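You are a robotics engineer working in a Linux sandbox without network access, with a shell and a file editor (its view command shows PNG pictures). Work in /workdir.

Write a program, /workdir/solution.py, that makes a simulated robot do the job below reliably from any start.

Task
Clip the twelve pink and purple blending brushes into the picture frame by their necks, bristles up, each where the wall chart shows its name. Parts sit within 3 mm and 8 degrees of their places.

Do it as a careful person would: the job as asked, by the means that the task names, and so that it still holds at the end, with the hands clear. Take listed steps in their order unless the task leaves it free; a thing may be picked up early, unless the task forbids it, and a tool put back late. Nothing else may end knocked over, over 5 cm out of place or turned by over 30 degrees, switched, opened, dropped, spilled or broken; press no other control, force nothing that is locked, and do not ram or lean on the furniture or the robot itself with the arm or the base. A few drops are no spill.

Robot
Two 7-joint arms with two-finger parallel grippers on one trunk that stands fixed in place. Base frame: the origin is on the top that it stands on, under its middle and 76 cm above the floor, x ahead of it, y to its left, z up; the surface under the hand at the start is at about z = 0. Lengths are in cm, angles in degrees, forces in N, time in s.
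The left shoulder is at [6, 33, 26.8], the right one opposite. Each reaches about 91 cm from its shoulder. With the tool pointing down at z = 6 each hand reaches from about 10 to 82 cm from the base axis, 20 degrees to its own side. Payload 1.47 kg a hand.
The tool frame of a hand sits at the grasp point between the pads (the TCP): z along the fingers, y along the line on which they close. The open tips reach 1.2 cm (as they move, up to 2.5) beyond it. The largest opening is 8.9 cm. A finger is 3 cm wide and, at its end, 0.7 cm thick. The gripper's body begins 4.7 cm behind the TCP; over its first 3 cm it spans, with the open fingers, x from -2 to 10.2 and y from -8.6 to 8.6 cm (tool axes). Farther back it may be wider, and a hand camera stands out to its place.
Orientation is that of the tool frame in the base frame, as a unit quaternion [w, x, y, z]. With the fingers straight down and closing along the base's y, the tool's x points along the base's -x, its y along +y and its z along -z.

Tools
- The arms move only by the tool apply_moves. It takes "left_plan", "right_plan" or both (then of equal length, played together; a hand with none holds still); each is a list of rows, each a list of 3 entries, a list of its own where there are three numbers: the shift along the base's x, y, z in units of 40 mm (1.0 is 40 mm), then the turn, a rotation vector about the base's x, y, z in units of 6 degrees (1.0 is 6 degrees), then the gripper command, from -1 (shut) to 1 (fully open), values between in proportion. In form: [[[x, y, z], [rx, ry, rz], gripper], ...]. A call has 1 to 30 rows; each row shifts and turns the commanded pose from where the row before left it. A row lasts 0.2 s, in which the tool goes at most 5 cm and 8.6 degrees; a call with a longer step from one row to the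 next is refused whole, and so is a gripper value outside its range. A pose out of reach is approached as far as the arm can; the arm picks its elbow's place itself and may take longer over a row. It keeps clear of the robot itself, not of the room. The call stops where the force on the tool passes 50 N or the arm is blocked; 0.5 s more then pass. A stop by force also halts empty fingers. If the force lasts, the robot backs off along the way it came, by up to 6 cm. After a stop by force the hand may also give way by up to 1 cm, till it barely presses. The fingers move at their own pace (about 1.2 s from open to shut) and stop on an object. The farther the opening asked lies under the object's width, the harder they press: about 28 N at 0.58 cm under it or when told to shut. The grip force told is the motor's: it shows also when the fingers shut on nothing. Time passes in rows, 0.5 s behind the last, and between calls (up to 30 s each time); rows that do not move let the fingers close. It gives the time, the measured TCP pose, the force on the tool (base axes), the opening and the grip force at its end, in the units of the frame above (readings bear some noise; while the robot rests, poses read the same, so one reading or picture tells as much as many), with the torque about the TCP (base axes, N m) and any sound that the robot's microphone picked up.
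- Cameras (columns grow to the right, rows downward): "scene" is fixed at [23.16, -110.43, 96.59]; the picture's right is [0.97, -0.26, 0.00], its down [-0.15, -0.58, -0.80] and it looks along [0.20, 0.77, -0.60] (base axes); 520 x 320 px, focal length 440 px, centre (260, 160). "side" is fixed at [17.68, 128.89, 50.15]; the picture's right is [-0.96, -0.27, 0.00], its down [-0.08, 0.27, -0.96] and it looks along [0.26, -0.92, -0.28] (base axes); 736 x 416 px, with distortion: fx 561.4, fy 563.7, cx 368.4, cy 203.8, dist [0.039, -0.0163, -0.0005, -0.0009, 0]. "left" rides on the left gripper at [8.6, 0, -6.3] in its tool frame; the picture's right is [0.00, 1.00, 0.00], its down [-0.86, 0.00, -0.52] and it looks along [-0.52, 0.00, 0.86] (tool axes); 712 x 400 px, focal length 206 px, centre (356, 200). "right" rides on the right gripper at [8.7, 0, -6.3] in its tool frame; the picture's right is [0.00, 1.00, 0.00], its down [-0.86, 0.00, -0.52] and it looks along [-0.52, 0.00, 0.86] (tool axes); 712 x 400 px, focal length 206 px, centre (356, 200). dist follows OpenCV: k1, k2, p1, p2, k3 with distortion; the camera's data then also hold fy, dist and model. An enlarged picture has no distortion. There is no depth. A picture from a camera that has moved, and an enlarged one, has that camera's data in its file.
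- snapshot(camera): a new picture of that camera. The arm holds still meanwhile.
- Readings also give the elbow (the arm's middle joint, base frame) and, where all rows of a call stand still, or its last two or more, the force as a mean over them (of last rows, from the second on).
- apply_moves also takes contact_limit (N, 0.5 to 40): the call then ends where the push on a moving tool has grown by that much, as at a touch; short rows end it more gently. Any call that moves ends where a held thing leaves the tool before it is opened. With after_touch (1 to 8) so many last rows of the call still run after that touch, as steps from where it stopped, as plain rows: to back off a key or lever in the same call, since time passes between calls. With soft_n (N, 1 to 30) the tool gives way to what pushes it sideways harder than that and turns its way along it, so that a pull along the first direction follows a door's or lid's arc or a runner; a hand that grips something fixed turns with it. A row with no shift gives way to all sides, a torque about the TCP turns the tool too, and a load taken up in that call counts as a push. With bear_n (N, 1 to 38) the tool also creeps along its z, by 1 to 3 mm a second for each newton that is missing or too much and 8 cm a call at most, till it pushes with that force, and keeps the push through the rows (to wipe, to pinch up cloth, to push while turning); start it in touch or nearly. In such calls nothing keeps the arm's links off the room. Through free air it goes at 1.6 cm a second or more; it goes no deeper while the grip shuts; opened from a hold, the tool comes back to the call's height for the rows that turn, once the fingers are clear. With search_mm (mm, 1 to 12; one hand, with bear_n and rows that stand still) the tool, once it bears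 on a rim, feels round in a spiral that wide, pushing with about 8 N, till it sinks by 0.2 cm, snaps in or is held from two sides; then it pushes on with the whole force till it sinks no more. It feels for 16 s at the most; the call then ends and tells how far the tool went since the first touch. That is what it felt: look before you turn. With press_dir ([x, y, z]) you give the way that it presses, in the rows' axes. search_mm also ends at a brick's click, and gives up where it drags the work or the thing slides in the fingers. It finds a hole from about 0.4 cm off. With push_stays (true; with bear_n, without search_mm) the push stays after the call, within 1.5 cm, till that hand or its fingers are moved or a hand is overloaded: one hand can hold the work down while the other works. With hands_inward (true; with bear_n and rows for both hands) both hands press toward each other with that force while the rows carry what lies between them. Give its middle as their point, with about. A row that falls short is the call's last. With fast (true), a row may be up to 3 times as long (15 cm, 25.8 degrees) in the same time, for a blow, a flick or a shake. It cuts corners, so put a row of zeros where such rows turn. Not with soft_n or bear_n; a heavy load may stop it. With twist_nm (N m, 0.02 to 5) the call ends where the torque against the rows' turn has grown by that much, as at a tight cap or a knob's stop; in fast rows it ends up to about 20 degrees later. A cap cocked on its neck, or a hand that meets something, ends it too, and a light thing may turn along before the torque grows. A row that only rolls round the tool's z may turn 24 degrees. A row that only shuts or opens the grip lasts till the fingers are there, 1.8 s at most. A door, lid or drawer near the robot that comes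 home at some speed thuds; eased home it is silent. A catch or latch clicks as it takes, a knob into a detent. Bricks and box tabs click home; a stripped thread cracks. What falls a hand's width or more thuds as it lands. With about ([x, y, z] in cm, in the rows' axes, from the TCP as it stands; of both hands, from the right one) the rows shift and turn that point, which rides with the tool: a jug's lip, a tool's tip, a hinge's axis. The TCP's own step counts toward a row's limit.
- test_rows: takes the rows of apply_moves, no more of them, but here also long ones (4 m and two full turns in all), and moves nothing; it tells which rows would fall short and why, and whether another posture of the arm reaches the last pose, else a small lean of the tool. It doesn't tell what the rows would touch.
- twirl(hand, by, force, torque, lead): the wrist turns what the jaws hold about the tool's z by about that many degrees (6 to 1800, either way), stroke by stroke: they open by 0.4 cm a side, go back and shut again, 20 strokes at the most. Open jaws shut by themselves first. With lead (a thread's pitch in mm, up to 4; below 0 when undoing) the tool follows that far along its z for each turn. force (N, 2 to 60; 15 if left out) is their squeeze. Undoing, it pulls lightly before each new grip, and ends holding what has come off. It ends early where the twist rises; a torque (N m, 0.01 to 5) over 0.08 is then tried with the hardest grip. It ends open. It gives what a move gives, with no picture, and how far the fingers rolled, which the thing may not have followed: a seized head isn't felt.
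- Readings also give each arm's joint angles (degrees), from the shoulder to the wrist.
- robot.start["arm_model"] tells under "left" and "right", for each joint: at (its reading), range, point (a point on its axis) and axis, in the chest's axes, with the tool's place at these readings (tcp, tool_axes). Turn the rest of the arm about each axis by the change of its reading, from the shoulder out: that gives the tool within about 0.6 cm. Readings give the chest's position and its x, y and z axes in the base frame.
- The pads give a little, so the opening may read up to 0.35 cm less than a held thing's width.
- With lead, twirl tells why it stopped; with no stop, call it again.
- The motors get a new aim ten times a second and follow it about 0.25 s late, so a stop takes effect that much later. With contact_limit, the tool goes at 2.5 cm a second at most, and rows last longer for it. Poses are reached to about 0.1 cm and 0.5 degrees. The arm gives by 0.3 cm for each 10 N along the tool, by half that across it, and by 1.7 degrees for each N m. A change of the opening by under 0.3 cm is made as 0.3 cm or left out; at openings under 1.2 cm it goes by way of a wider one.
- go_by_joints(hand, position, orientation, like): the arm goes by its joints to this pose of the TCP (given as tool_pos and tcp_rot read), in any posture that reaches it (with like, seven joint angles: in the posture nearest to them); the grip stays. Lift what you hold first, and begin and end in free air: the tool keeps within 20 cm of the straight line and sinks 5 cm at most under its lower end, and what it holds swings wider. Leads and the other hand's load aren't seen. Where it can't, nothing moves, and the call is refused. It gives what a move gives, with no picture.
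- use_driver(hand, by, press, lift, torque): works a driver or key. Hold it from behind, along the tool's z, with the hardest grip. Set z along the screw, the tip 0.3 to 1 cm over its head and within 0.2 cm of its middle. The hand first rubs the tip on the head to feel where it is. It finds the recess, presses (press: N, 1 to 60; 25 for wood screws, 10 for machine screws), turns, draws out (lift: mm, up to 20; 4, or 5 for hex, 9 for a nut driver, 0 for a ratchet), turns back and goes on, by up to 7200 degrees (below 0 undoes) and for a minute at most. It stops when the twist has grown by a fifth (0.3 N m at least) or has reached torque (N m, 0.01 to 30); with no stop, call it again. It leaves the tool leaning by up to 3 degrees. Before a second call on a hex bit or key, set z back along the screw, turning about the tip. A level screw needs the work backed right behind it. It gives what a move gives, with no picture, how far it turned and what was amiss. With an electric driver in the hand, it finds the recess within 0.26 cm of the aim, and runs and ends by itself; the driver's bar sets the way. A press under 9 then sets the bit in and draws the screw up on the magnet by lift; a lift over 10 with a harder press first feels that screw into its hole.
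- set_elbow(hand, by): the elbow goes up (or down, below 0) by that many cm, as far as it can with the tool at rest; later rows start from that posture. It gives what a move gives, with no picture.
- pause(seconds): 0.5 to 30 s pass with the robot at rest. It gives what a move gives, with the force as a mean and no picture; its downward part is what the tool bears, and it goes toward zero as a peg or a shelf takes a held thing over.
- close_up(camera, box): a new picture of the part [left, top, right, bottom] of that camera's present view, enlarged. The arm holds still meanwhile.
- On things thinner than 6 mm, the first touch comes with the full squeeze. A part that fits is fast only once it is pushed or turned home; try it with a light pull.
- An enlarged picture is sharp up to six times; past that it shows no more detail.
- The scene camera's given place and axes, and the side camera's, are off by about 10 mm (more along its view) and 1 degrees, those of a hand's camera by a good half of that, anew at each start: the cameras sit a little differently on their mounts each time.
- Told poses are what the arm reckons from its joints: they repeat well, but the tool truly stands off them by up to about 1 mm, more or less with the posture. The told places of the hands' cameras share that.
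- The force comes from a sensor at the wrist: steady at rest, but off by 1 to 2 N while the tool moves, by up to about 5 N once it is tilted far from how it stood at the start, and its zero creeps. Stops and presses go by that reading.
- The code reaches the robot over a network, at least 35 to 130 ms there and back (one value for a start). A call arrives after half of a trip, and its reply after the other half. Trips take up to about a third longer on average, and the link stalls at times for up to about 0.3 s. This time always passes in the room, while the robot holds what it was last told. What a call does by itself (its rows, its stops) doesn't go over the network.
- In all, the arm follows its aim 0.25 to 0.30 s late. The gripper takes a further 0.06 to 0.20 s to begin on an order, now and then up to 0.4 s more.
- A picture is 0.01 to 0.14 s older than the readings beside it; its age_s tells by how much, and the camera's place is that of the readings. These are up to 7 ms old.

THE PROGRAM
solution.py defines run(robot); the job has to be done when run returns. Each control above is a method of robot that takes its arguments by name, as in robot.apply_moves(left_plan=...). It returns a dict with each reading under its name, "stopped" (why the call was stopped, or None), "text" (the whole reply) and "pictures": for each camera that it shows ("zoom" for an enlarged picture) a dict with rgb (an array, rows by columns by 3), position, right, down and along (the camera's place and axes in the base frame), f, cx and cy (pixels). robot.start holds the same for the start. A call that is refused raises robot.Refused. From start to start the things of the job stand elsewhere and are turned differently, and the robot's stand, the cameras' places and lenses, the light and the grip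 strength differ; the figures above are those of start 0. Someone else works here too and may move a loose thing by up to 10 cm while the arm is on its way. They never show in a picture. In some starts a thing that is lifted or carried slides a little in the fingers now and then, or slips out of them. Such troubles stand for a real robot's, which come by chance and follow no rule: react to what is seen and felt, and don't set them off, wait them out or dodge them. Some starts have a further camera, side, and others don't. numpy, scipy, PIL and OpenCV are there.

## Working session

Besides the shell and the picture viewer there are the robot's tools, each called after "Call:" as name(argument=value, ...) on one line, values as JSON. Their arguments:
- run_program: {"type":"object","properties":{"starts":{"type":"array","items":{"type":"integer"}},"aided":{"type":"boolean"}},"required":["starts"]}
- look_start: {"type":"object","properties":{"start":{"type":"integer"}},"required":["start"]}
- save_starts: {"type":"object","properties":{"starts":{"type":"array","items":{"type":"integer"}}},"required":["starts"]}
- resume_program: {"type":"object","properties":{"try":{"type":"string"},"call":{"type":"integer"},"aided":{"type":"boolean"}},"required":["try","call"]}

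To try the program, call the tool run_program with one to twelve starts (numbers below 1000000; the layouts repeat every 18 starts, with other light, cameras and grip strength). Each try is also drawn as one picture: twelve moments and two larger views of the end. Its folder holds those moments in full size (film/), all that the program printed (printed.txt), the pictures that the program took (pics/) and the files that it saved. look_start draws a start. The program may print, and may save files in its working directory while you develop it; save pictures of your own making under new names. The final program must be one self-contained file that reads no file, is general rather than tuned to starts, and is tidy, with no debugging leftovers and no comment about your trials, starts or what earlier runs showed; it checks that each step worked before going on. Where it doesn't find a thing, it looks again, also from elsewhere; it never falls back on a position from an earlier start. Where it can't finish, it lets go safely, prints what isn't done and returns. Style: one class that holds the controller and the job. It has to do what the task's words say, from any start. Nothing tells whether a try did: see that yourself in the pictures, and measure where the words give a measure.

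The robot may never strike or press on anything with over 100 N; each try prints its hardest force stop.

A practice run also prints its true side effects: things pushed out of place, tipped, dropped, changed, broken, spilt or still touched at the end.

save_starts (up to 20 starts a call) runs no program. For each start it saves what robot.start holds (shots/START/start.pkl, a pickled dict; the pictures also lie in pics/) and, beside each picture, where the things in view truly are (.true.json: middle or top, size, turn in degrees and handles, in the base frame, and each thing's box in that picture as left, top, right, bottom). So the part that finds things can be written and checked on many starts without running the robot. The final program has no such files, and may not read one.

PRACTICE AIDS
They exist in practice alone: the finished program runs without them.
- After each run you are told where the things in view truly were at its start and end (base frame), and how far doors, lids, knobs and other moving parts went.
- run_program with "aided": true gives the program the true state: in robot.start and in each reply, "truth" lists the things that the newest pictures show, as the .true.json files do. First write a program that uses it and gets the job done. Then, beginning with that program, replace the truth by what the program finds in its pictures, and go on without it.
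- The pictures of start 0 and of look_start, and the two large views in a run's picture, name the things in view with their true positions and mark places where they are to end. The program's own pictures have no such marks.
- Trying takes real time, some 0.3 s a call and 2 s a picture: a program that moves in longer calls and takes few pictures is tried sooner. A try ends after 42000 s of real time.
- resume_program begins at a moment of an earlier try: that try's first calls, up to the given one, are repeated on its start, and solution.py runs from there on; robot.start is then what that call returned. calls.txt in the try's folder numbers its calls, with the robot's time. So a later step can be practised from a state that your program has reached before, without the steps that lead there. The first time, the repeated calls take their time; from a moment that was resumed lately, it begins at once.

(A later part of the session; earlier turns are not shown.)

View /workdir/tmp/m.png

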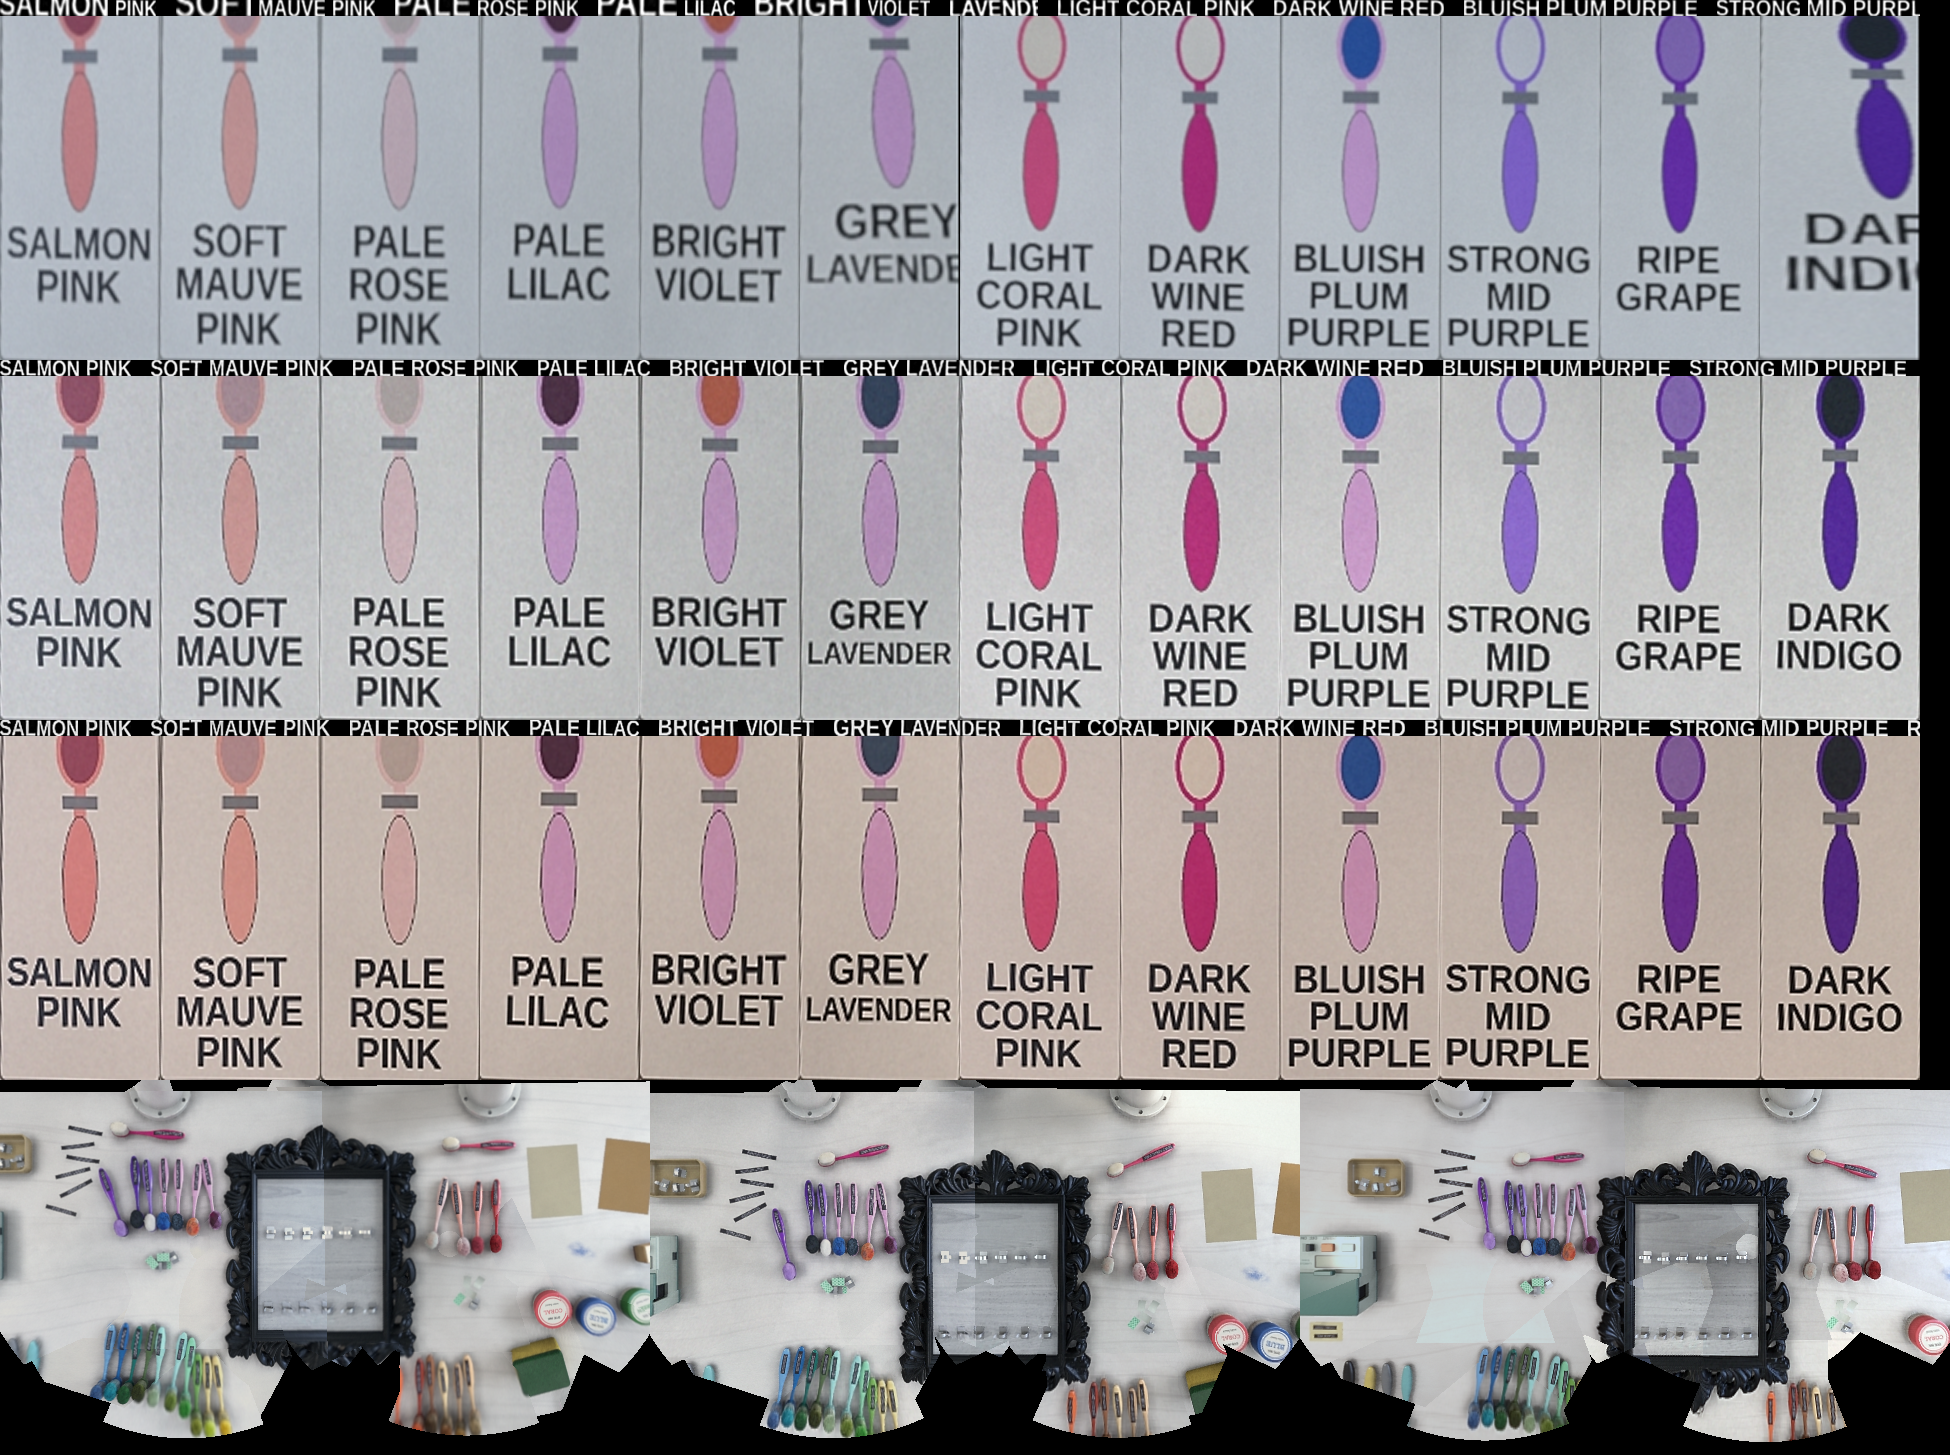

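```bash
cd /workdir && ls -la . src runs && cat src/1_head.py
```

```text
.:
total 92
drwxr-xr-x  8 agent agent 4096 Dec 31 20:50 .
drwxr-xr-x 22 root  root  4096 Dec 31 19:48 ..
-rw-r--r--  1 agent agent 3373 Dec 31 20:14 base.txt
-rw-r--r--  1 agent agent 3511 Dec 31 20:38 cal1.py
-rw-r--r--  1 agent agent 3005 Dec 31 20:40 det1.py
-rw-r--r--  1 agent agent 3119 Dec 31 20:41 det2.py
-rw-r--r--  1 agent agent 3219 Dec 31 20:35 dev_base.py
-rw-r--r--  1 agent agent 1355 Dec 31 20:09 geo.py
-rw-r--r--  1 agent agent 4587 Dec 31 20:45 mod1.py
-rw-r--r--  1 agent agent  753 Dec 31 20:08 mont.py
drwxr-xr-x  2 agent agent 4096 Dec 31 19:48 pics
drwxr-xr-x 18 agent agent 4096 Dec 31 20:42 runs
drwxr-xr-x 20 agent agent 4096 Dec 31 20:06 shots
-rw-r--r--  1 agent agent  408 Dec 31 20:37 show.py
-rw-r--r--  1 agent agent 5504 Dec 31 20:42 solution.py
drwxr-xr-x  2 agent agent 4096 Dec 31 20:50 src
drwxr-xr-x  3 agent agent 4096 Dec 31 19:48 start0
-rw-r--r--  1 agent agent 1098 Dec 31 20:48 t1.py
-rw-r--r--  1 agent agent 1047 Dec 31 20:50 t2.py
drwxr-xr-x  2 agent agent 4096 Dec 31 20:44 tmp
-rw-r--r--  1 agent agent 1514 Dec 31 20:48 tv.py

runs:
total 72
drwxr-xr-x 18 agent agent 4096 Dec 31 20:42 .
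drwxr-xr-x  8 agent agent 4096 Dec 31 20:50 ..
drwxr-xr-x  3 agent agent 4096 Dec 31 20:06 002_start1
drwxr-xr-x  4 agent agent 4096 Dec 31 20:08 003_start0
drwxr-xr-x  4 agent agent 4096 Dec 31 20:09 004_start0
drwxr-xr-x  4 agent agent 4096 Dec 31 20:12 005_start0
drwxr-xr-x  4 agent agent 4096 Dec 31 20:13 006_start0
drwxr-xr-x  4 agent agent 4096 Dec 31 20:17 007_start0
drwxr-xr-x  4 agent agent 4096 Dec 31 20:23 008_start0
drwxr-xr-x  4 agent agent 4096 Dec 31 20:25 009_start0
drwxr-xr-x  4 agent agent 4096 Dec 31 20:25 009_start11
drwxr-xr-x  4 agent agent 4096 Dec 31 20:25 009_start8
drwxr-xr-x  4 agent agent 4096 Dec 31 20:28 010_start0
drwxr-xr-x  4 agent agent 4096 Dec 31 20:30 011_start0
drwxr-xr-x  4 agent agent 4096 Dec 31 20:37 012_start18
drwxr-xr-x  4 agent agent 4096 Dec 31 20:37 012_start19
drwxr-xr-x  4 agent agent 4096 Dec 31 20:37 012_start29
drwxr-xr-x  4 agent agent 4096 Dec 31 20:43 013_start36

src:
total 48
drwxr-xr-x 2 agent agent  4096 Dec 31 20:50 .
drwxr-xr-x 8 agent agent  4096 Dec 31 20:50 ..
-rw-r--r-- 1 agent agent  4968 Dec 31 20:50 1_head.py
-rw-r--r-- 1 agent agent 16843 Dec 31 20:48 3_vision.py
-rw-r--r-- 1 agent agent 10534 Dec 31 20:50 4_reading.py
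"""Clips twelve labelled blending brushes into a picture frame, in the order of the wall chart.

Lengths are in cm and angles in degrees. A pose is [x, y, z, yaw, pitch, roll]. A brush's own x runs
from its middle toward its head, its z up from what it lies on. A tool with no pitch or roll points
straight down, with its camera behind it.
"""
from itertools import product
from types import SimpleNamespace

import cv2
import numpy as np
from scipy.interpolate import PchipInterpolator
from scipy.optimize import least_squares, linear_sum_assignment
from scipy.spatial.transform import Rotation

SIDE = {'left': 1, 'right': -1}
OTHER = {'left': 'right', 'right': 'left'}
DOWN = np.diag([-1.0, 1.0, -1.0])
WIDE_OPEN = 8.88
FINGER_TIP = 2.5          # how far nearly shut fingers reach past the TCP
FINGER_THICKNESS = 0.8
PICTURE = np.array([712, 400])
CAMERA_PLACE = np.array([8.65, 0, -6.3])
CAMERA_AXES = np.array([[0, 1, 0], [-0.856, 0, -0.517], [-0.517, 0, 0.856]]).T
LETTER = 16               # height in pixels at which lettering is compared

# Sections of handle and neck: place along the brush, half width, half thickness, height of the middle.
HANDLE = np.array([
    [-7.46, 0.00, 0.00, 0.68], [-7.38, 0.29, 0.13, 0.67], [-7.15, 0.47, 0.24, 0.65], [-6.5, 0.70, 0.38, 0.61],
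    [-5.5, 0.87, 0.53, 0.59], [-4.25, 0.95, 0.59, 0.58], [-3.0, 0.92, 0.58, 0.58], [-2.0, 0.79, 0.50, 0.58],
    [-1.0, 0.61, 0.40, 0.58], [0.0, 0.44, 0.31, 0.58], [1.2, 0.33, 0.25, 0.58], [2.4, 0.28, 0.24, 0.58],
    [3.6, 0.30, 0.25, 0.57]])
# Sections of the head: height, half length, half width.
HEAD = np.array([
    [0.00, 0.00, 0.00], [0.05, 0.85, 0.55], [0.26, 1.48, 0.92], [0.56, 1.73, 1.13], [0.77, 1.84, 1.17],
    [1.00, 1.79, 1.15], [1.23, 1.68, 1.12], [1.84, 1.72, 1.16], [2.20, 1.42, 0.96], [2.44, 0.00, 0.00]])
HEAD_MIDDLE = 5.62
BRUSH_AXIS = 0.58         # height of a lying brush's middle line
NECK = 3.0                # the place along the brush that sits in the clip
GRIP = -3.5               # the place along the brush where it is held for clipping

FRAME_INSIDE = (30.5, 25.4)
BACKING = 0.9             # height of the frame's backing
RIM = 2.0                 # height of the frame's rim
PLATE = 1.07              # height of a clip's plate
MOUTH = -1.5              # where the neck comes down, across from the middle of a clip's plate
SEAT = 0.22               # where the neck sits in the clip


def wrap(angle):
    return (angle + 180) % 360 - 180


def turn(angles):
    return Rotation.from_euler('ZYX', angles, degrees=True).as_matrix()


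def pose_of(position, matrix):
    return np.r_[position, Rotation.from_matrix(matrix).as_euler('ZYX', degrees=True)]


def to_base(pose, points):
    return np.asarray(points, float) @ turn(pose[3:]).T + pose[:3]


def to_local(pose, points):
    return (np.asarray(points, float) - pose[:3]) @ turn(pose[3:])


def compose(pose, relative):
    """The pose that `relative`, given in the axes of `pose`, has in the base frame."""
    return pose_of(to_base(pose, relative[:3]), turn(pose[3:]) @ turn(relative[3:]))


def invert(pose):
    return pose_of(to_local(pose, [0, 0, 0]), turn(pose[3:]).T)


def raised(pose, height):
    return np.r_[pose[:2], height, pose[3:]]


def grid(xs, ys, z):
    """Points of a level plane, with rows along x and columns along y."""
    return np.stack(np.broadcast_arrays(np.asarray(xs, float)[:, None], np.asarray(ys, float)[None], z), -1)


def corners(xs, ys, zs):
    return np.array(list(product(xs, ys, zs)), float)


def unit(vectors):
    return vectors / np.maximum(np.linalg.norm(vectors, axis=-1, keepdims=True), 1e-9)


def half_width(along):
    head = 1.17 * np.sqrt(np.maximum(1 - ((along - HEAD_MIDDLE) / 1.85) ** 2, 0))
    return np.maximum(np.interp(along, HANDLE[:, 0], HANDLE[:, 1], 0, 0), head)


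def brush_surface():
    """Points, normals and edges of a mesh of the brush in its own axes."""
    around = np.linspace(0, 2 * np.pi, 32, endpoint=False)
    cos, sin = np.cos(around), np.sin(around)
    a = PchipInterpolator(np.arange(len(HANDLE)), HANDLE)(np.linspace(0.1, len(HANDLE) - 1, 60)).T[..., None]
    b = PchipInterpolator(np.arange(len(HEAD)), HEAD)(np.linspace(0.1, len(HEAD) - 1.1, 19)).T[..., None]
    parts = [np.stack(np.broadcast_arrays(a[0], a[1] * cos, a[3] + a[2] * sin), -1),
             np.stack(np.broadcast_arrays(HEAD_MIDDLE + b[1] * cos, b[2] * sin, b[0]), -1)]
    points = np.vstack(parts)
    normals = np.vstack([np.cross(np.roll(p, -1, 1) - np.roll(p, 1, 1), np.gradient(p, axis=0)) for p in parts])
    index = np.arange(points.size // 3).reshape(-1, len(around))
    rings = np.delete(index[:-1], len(parts[0]) - 1, 0).ravel()
    edges = np.r_[np.c_[index.ravel(), np.roll(index, -1, 1).ravel()], np.c_[rings, rings + len(around)]]
    return points.reshape(-1, 3), unit(normals).reshape(-1, 3), edges


SURFACE, NORMALS, EDGES = brush_surface()
TABLE = grid(np.arange(5, 80, 0.2), np.arange(-65, 65, 0.2), 1.2)
```

```bash
cd /workdir && cat src/3_vision.py
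```

```text
    # ---------------------------------------------------------------- pictures

    def view_of(self, hand, picture):
        """A picture with its camera's data, corrected for how the camera sits on its mount."""
        axes = np.stack([picture['right'], picture['down'], picture['along']], 1)
        mount = self.mount[hand]
        return SimpleNamespace(
            picture=picture, rgb=np.ascontiguousarray(picture['rgb']), f=picture['f'],
            centre=np.array([picture['cx'], picture['cy']]), position=picture['position'] + axes @ mount[:3],
            axes=axes @ Rotation.from_rotvec(mount[3:], degrees=True).as_matrix(),
            tool=self.pose(hand), opening=self.now[hand + '_opening'], edges=None)

    def snapshot(self, hand):
        return self.view_of(hand, self.call('snapshot', camera=hand)['pictures'][hand])

    def close_up(self, hand, points):
        """An enlarged picture that takes in these points."""
        tool = self.pose(hand)
        axes = turn(tool[3:]) @ DOWN @ CAMERA_AXES
        position = to_base(tool, DOWN @ CAMERA_PLACE) + axes @ self.mount[hand][:3]
        pixels = self.project(SimpleNamespace(position=position, axes=axes, f=206, centre=PICTURE / 2), points)
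        low = np.clip(pixels.min(0) - 3, 0, PICTURE - 40)
        high = np.clip(pixels.max(0) + 3, low + 40, PICTURE)
        box = [int(value) for value in np.r_[low, high]]
        return self.view_of(hand, self.call('close_up', camera=hand, box=box)['pictures']['zoom'])

    @staticmethod
    def project(view, points):
        local = (points - view.position) @ view.axes
        return view.centre + view.f * local[..., :2] / np.maximum(local[..., 2:], 0.01)

    @staticmethod
    def pick(image, pixels):
        pixels = pixels.astype(np.float32)
        return cv2.remap(image, pixels[..., 0], pixels[..., 1], cv2.INTER_LINEAR, borderMode=cv2.BORDER_REPLICATE)

    def sample(self, view, points):
        """The colours that a view shows at a two-dimensional array of points."""
        return self.pick(view.rgb.astype(np.float32), self.project(view, points))

    def visible(self, view, points, margin=0.0):
        """Which points lie within the picture and not behind the gripper."""
        pixels = self.project(view, points)
        inside = ((pixels > 2) & (pixels < np.array(view.rgb.shape[1::-1]) - 3)).all(-1)
        eye = to_local(view.tool, view.position)
        ray = to_local(view.tool, points) - eye
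        ahead = np.maximum(ray[..., 0], 1e-3)
        near = (-1.5 - eye[0]) / ahead
        height, across = eye[2] + near * ray[..., 2], np.abs(eye[1] + near * ray[..., 1])
        tip = np.interp(view.opening, [2.5, 5, WIDE_OPEN], [FINGER_TIP, 2.25, 1.2]) + margin
        far = np.minimum(np.minimum((1.5 - eye[0]) / ahead, (eye[2] + tip) / np.maximum(-ray[..., 2], 1e-3)), 1)
        between = np.abs(eye[1] + far * ray[..., 1]) < view.opening / 2 - margin
        beside = across > view.opening / 2 + 1.3 + 1.2 * (height + tip) + margin
        return inside & ((near > 1) | (height < -tip) | ((between | beside) & (height < 3.2)))

    @staticmethod
    def tints(image, blur):
        """Logarithms of the colours, with hue weighed above brightness so that shadows count for little."""
        logs = np.log(cv2.GaussianBlur(image.astype(np.float32), (0, 0), blur) + 12)
        grey = logs.mean(-1, keepdims=True)
        return 0.58 * grey + 1.6 * (logs - grey)

    def edge_field(self, image, blur, faint):
        """Thin edges as complex numbers of up to unit size, whose angle is twice that of their normal."""
        tints = self.tints(image, blur)
        field = (((cv2.Sobel(tints, -1, 1, 0) + 1j * cv2.Sobel(tints, -1, 0, 1)) / 8) ** 2).sum(-1)
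        size, angle = np.abs(field).astype(np.float32), np.angle(field) / 2
        pixels = np.dstack(np.indices(size.shape)[::-1])
        step = np.dstack([np.cos(angle), np.sin(angle)])
        crest = (size >= self.pick(size, pixels + step)) & (size >= self.pick(size, pixels - step))
        field = crest * field / (size + faint ** 2)
        return np.dstack([field.real, field.imag]).astype(np.float32)

    # ---------------------------------------------------------------- camera mounts

    def features(self, view):
        """Keypoints of the table in a view: their places, their rays in the camera's axes, their descriptors."""
        height, scale = view.position[2] - 1, 9
        span = np.arange(-1.5 * height, 1.5 * height, 1 / scale)
        points = grid(view.position[0] + span, view.position[1] + span, 1.0)
        mask = self.visible(view, points, 0.5) & (np.linalg.norm(points - view.position, axis=-1) < 1.9 * height)
        grey = self.sample(view, points).mean(-1).astype(np.uint8)
        sift = cv2.SIFT_create(1200, contrastThreshold=0.02, enable_precise_upscale=True)
        keys, descriptors = sift.detectAndCompute(grey, mask.astype(np.uint8))
        if len(keys) < 2:
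            return None
        places = points[0, 0] + np.array([[key.pt[1], key.pt[0], 0] for key in keys]) / scale
        return places, unit((places - view.position) @ view.axes), descriptors

    def solve_mount(self, views):
        """The shift and turn of the camera that make the rays of matching keypoints meet; None if too few do."""
        features = [self.features(view) for view in views]
        pairs = []
        for i, j in product(range(len(views)), repeat=2):
            if j < i and features[i] and features[j] and np.linalg.norm(views[i].position - views[j].position) > 3:
                (places, rays, a), (others, other_rays, b) = features[i], features[j]
                unlike = (a ** 2).sum(1)[:, None] + (b ** 2).sum(1) - 2 * a @ b.T
                unlike[np.linalg.norm(places[:, None] - others, axis=-1) > 5] = 1e6
                best, (first, second) = unlike.argmin(1), np.sort(unlike, 1)[:, :2].T
                mutual = unlike.argmin(0)[best] == np.arange(len(best))
                pairs += [(i, j, rays[k], other_rays[best[k]])
                          for k in np.flatnonzero(mutual & (first < 0.56 * second) & (first < 260 ** 2))]
        if len(pairs) < 100:
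            return None
        i, j, rays, other_rays = map(np.array, zip(*pairs))
        axes, positions = np.array([view.axes for view in views]), np.array([view.position for view in views])

        def misses(mount):
            turned = axes @ Rotation.from_rotvec(mount[3:], degrees=True).as_matrix()
            places = positions + axes @ mount[:3]
            a, b = np.einsum('nij,nj->ni', turned[i], rays), np.einsum('nij,nj->ni', turned[j], other_rays)
            base = places[j] - places[i]
            spread = np.sqrt((np.cross(a, base) ** 2 + np.cross(b, base) ** 2).sum(1))
            return np.r_[206 * (np.cross(a, b) * base).sum(1) / spread, 0.5 * mount]

        mount = np.zeros(6)
        for pixels in (3, 1, 0.4):
            mount = least_squares(misses, mount, loss='cauchy', f_scale=pixels).x
        return mount if (np.abs(misses(mount)) < 1).sum() > max(100, len(pairs) / 2) else None

    # ---------------------------------------------------------------- finding brushes

    def outline(self, view, pose):
        """Points and normals, in the brush's axes, of the outline that a brush at this pose shows."""
        eye = to_local(pose, view.position)
        facing = ((SURFACE - eye) * NORMALS).sum(1)
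        a, b = EDGES[facing[EDGES[:, 0]] * facing[EDGES[:, 1]] < 0].T
        share = (facing[a] / (facing[a] - facing[b]))[:, None]
        points = SURFACE[a] + share * (SURFACE[b] - SURFACE[a])
        normals = NORMALS[a] + share * (NORMALS[b] - NORMALS[a])
        line = points[:, None] + unit(eye - points)[:, None] * np.arange(-2.4, 2.5, 0.4)[:, None]
        inside = (np.hypot((line[..., 0] - HEAD_MIDDLE) / 1.62, line[..., 1] / 1.04) < 1) & (
            np.abs(line[..., 2] - 1.3) < 0.75)
        keep = np.flatnonzero(~inside.any(1) & self.visible(view, to_base(pose, points), 0.04))
        keep = keep[np.unique(np.round(points[keep] / 0.16), axis=0, return_index=True)[1]]
        return points[keep], normals[keep]

    def edge_support(self, view, poses, points, normals, coarse):
        """For each of these poses, how well each outline point lies on an edge that runs its way."""
        if view.edges is None:
            scale = view.f / np.linalg.norm(poses[0, :3] - view.position)
            field = self.edge_field(view.rgb, max(0.9, 0.04 * scale), 0.3 / max(scale, 10))
            view.edges = [cv2.GaussianBlur(field, (0, 0), blur) * blur * 2.5
                          for blur in (max(0.9, 0.05 * scale), max(1.1, 0.11 * scale))]
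        turns = turn(poses[:, 3:]).transpose(0, 2, 1)
        found = self.pick(view.edges[coarse], self.project(view, points @ turns + poses[:, None, :3]))
        x, y = np.moveaxis(unit((normals @ turns @ view.axes)[..., :2]), -1, 0)
        return np.clip(found[..., 0] * (x * x - y * y) + found[..., 1] * 2 * x * y, -0.3, 1)

    def scan(self, views, pose, changes):
        """Of these changes to a brush's pose, given in its own axes, the one that the views support best."""
        poses = np.c_[to_base(pose, changes[:, :3]),
                      Rotation.from_matrix(turn(pose[3:]) @ turn(changes[:, 3:])).as_euler('ZYX', degrees=True)]
        score = np.zeros(len(poses))
        for view in views:
            points, normals = self.outline(view, pose)
            if len(points):
                score += self.edge_support(view, poses, points, normals, True) @ (1 + 1.5 * np.abs(normals[:, 0]))
        return poses[score.argmax()]

    def fit(self, views, pose, freedom):
        """Draws a brush's outline onto the edges in the views. Gives the pose and the share of it on edges.

        freedom tells how far the pose may plausibly move along and about each of the brush's own axes.
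        """
        tints = [self.tints(view.rgb, max(0.8, 0.025 * view.f / np.linalg.norm(pose[:3] - view.position)))
                 for view in views]
        moved, steps = np.zeros(6), np.linspace(-1, 1, 21)
        for reach in (0.3, 0.22, 0.16, 0.12, 0.12):
            rows, offsets, weights = [], [], []
            for view, image in zip(views, tints):
                points, normals = self.outline(view, pose)
                if len(points) < 20:
                    return pose, 0.0
                line = to_base(pose, points[:, None] + normals[:, None] * (reach * steps)[:, None])
                slope = np.gradient(self.pick(image, self.project(view, line)), axis=1) * 10 / reach
                pinker_inside = slope[..., 1] > np.minimum(slope[..., 0], slope[..., 2])
                strength = np.linalg.norm(slope, axis=-1) * np.where(pinker_inside | (points[:, :1] > 3.7), 1, 0.4)
                crest = (strength > np.roll(strength, 1, 1)) & (strength >= np.roll(strength, -1, 1))
                merit = crest * strength / (strength + 1) * np.exp(-1.5 * steps ** 2) * (np.abs(steps) < 1)
                rows.append(np.c_[normals, np.radians(np.cross(points, normals)[:, ::-1])])
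                offsets.append(reach * steps[merit.argmax(1)])
                weights.append(np.minimum(merit.max(1), 0.4) * np.where(points[:, 0] > 3.7, 0.5, 1))
            rows, offsets, weights = np.vstack(rows), np.concatenate(offsets), np.concatenate(weights)
            change, stiffness = np.zeros(6), (0.1 / np.maximum(freedom, 1e-4)) ** 2
            for _ in range(4):
                weighted = rows.T * weights / (1 + ((offsets - rows @ change) / (0.35 * reach)) ** 2)
                change = np.linalg.solve(weighted @ rows + np.diag(stiffness), weighted @ offsets - stiffness * moved)
            pose, moved = compose(pose, change), moved + change
        return pose, np.mean([self.quality(view, pose) for view in views])

    def quality(self, view, pose):
        """How well a brush at this pose lies on a view's edges, where its worst parts count most."""
        points, normals = self.outline(view, pose)
        if len(points) < 20:
            return 0.0
        support = self.edge_support(view, pose[None], points, normals, False)[0]
        left = np.cross(to_local(pose, view.position) - points, normals)[:, 0] > 0
        part = np.digitize(points[:, 0], [-6.7, -1, 3.65]) * 2 + (left & (points[:, 0] > -6.7))
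        shares = np.array([support[part == k].mean() for k in range(8) if (part == k).sum() > 3])
        self.shares = shares
        return float(np.exp(np.log(np.maximum(shares, 0.03)).mean()) * min(len(shares) / 6, 1))

    def fit_lying(self, view, pose):
        """Refines the pose of a brush that lies flat."""
        changes = np.array(list(product(np.arange(-0.9, 1, 0.15), np.arange(-0.36, 0.4, 0.12), [0],
                                        np.arange(-3.0, 3.1, 1.0), [0], [0])))
        return self.fit([view], self.scan([view], pose, changes), np.array([1, 1, 0, 10, 0, 0]))

    def colours(self, view, pose):
        """The colours of a brush's neck and bristles as logarithms against what lies around it."""
        neck = self.sample(view, to_base(pose, grid(np.linspace(-0.5, 2, 12), [-0.12, 0, 0.12], 0.8)))
        bristles = self.sample(view, to_base(pose, grid(np.linspace(4.8, 6.4, 7), [-0.4, 0, 0.4], 2.25)))
        around = self.sample(view, to_base(pose, grid(np.arange(-12, 12.5), np.arange(-8, 8.5), 0.0))).reshape(-1, 3)
        low, high = np.percentile(around.sum(1), [55, 90])
        white = np.median(around[(around.sum(1) >= low) & (around.sum(1) <= high)], 0)
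        return np.log(np.array([np.median(part, (0, 1)) for part in (neck, bristles)]) / white + 0.05)

    def brushes_in(self, view, middle, radius):
        """The pink and purple brushes that a view shows lying within a square about `middle`."""
        scale = 5
        span = np.arange(-radius - 8, radius + 8, 0.5 / scale)
        points = grid(middle[0] + span, middle[1] + span, 1.0)
        field = self.edge_field(self.sample(view, points), 1.0, 0.03) * self.visible(view, points, 0.2)[..., None]
        field = cv2.GaussianBlur(field, (0, 0), 1.1)[::2, ::2] * 2.76
        along = np.r_[np.arange(-7.4, -6.9, 0.1), np.arange(-6.8, 3.5, 0.2)]
        slope = np.gradient(half_width(along), along)
        edge = np.r_[half_width(along) + 1j * along, -half_width(along) + 1j * along]
        normals = np.r_[1 - 1j * slope, -1 - 1j * slope]
        weights = np.where(edge.imag > -0.5, 1.5, 1.0)
        best, heading = np.zeros(field.shape[:2], np.float32), np.zeros(field.shape[:2])
        for yaw in range(0, 360, 3):
            spin = np.exp(-1j * np.radians(yaw))
            cells = np.round(edge * spin * scale) + 8 * scale * (1 + 1j)
            kernel = np.zeros((16 * scale + 1,) * 2, np.complex64)
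            np.add.at(kernel, (cells.imag.astype(int), cells.real.astype(int)),
                      (normals * spin / np.abs(normals)) ** 2 * weights / weights.sum())
            score = sum(cv2.filter2D(field[..., k], -1, part, borderType=cv2.BORDER_CONSTANT)
                        for k, part in enumerate((kernel.real, kernel.imag)))
            heading[score > best] = yaw
            best = np.maximum(best, score)
        peaks = np.argwhere((best == cv2.dilate(best, np.ones((5, 5), np.uint8))) & (best > 0.33))
        found = []
        for i, j in sorted(peaks, key=lambda peak: -best[tuple(peak)])[:120]:
            place = points[2 * i, 2 * j]
            floor = self.floor_at(place)
            place = view.position + (place - view.position) * (
                (view.position[2] - floor - BRUSH_AXIS) / (view.position[2] - place[2]))
            pose = np.r_[place[:2], floor, heading[i, j], 0, 0]
            if np.abs(pose[:2] - middle[:2]).max() > radius or any(
                    b.quality > 0.5 and self.overlap(pose, b.pose) for b in found):
                continue
            if self.is_coloured(self.colours(view, pose)):
                pose, quality = self.fit_lying(view, pose)
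                colours = self.colours(view, pose)
                if quality > 0.3 and self.is_coloured(colours):
                    found.append(SimpleNamespace(pose=pose, quality=quality, colours=colours, reading=None))
        found.sort(key=lambda brush: -brush.quality)
        return [b for k, b in enumerate(found) if not any(self.overlap(b.pose, a.pose) for a in found[:k])]

    @staticmethod
    def is_coloured(colours):
        """Tells a brush's neck from the black frame, the labels and shadows."""
        return colours[0].max() > -0.25 or np.ptp(colours[0]) > 0.4

    @staticmethod
    def overlap(pose, other):
        """Whether two poses would put brushes largely in the same room."""
        x, y, _ = to_local(other, to_base(pose, grid(np.linspace(-7, 7, 15), [0], BRUSH_AXIS)[:, 0])).T
        return (np.abs(y) < np.where(np.abs(x) < 7.45, half_width(x) + 0.45, 0)).mean() > 0.35
```

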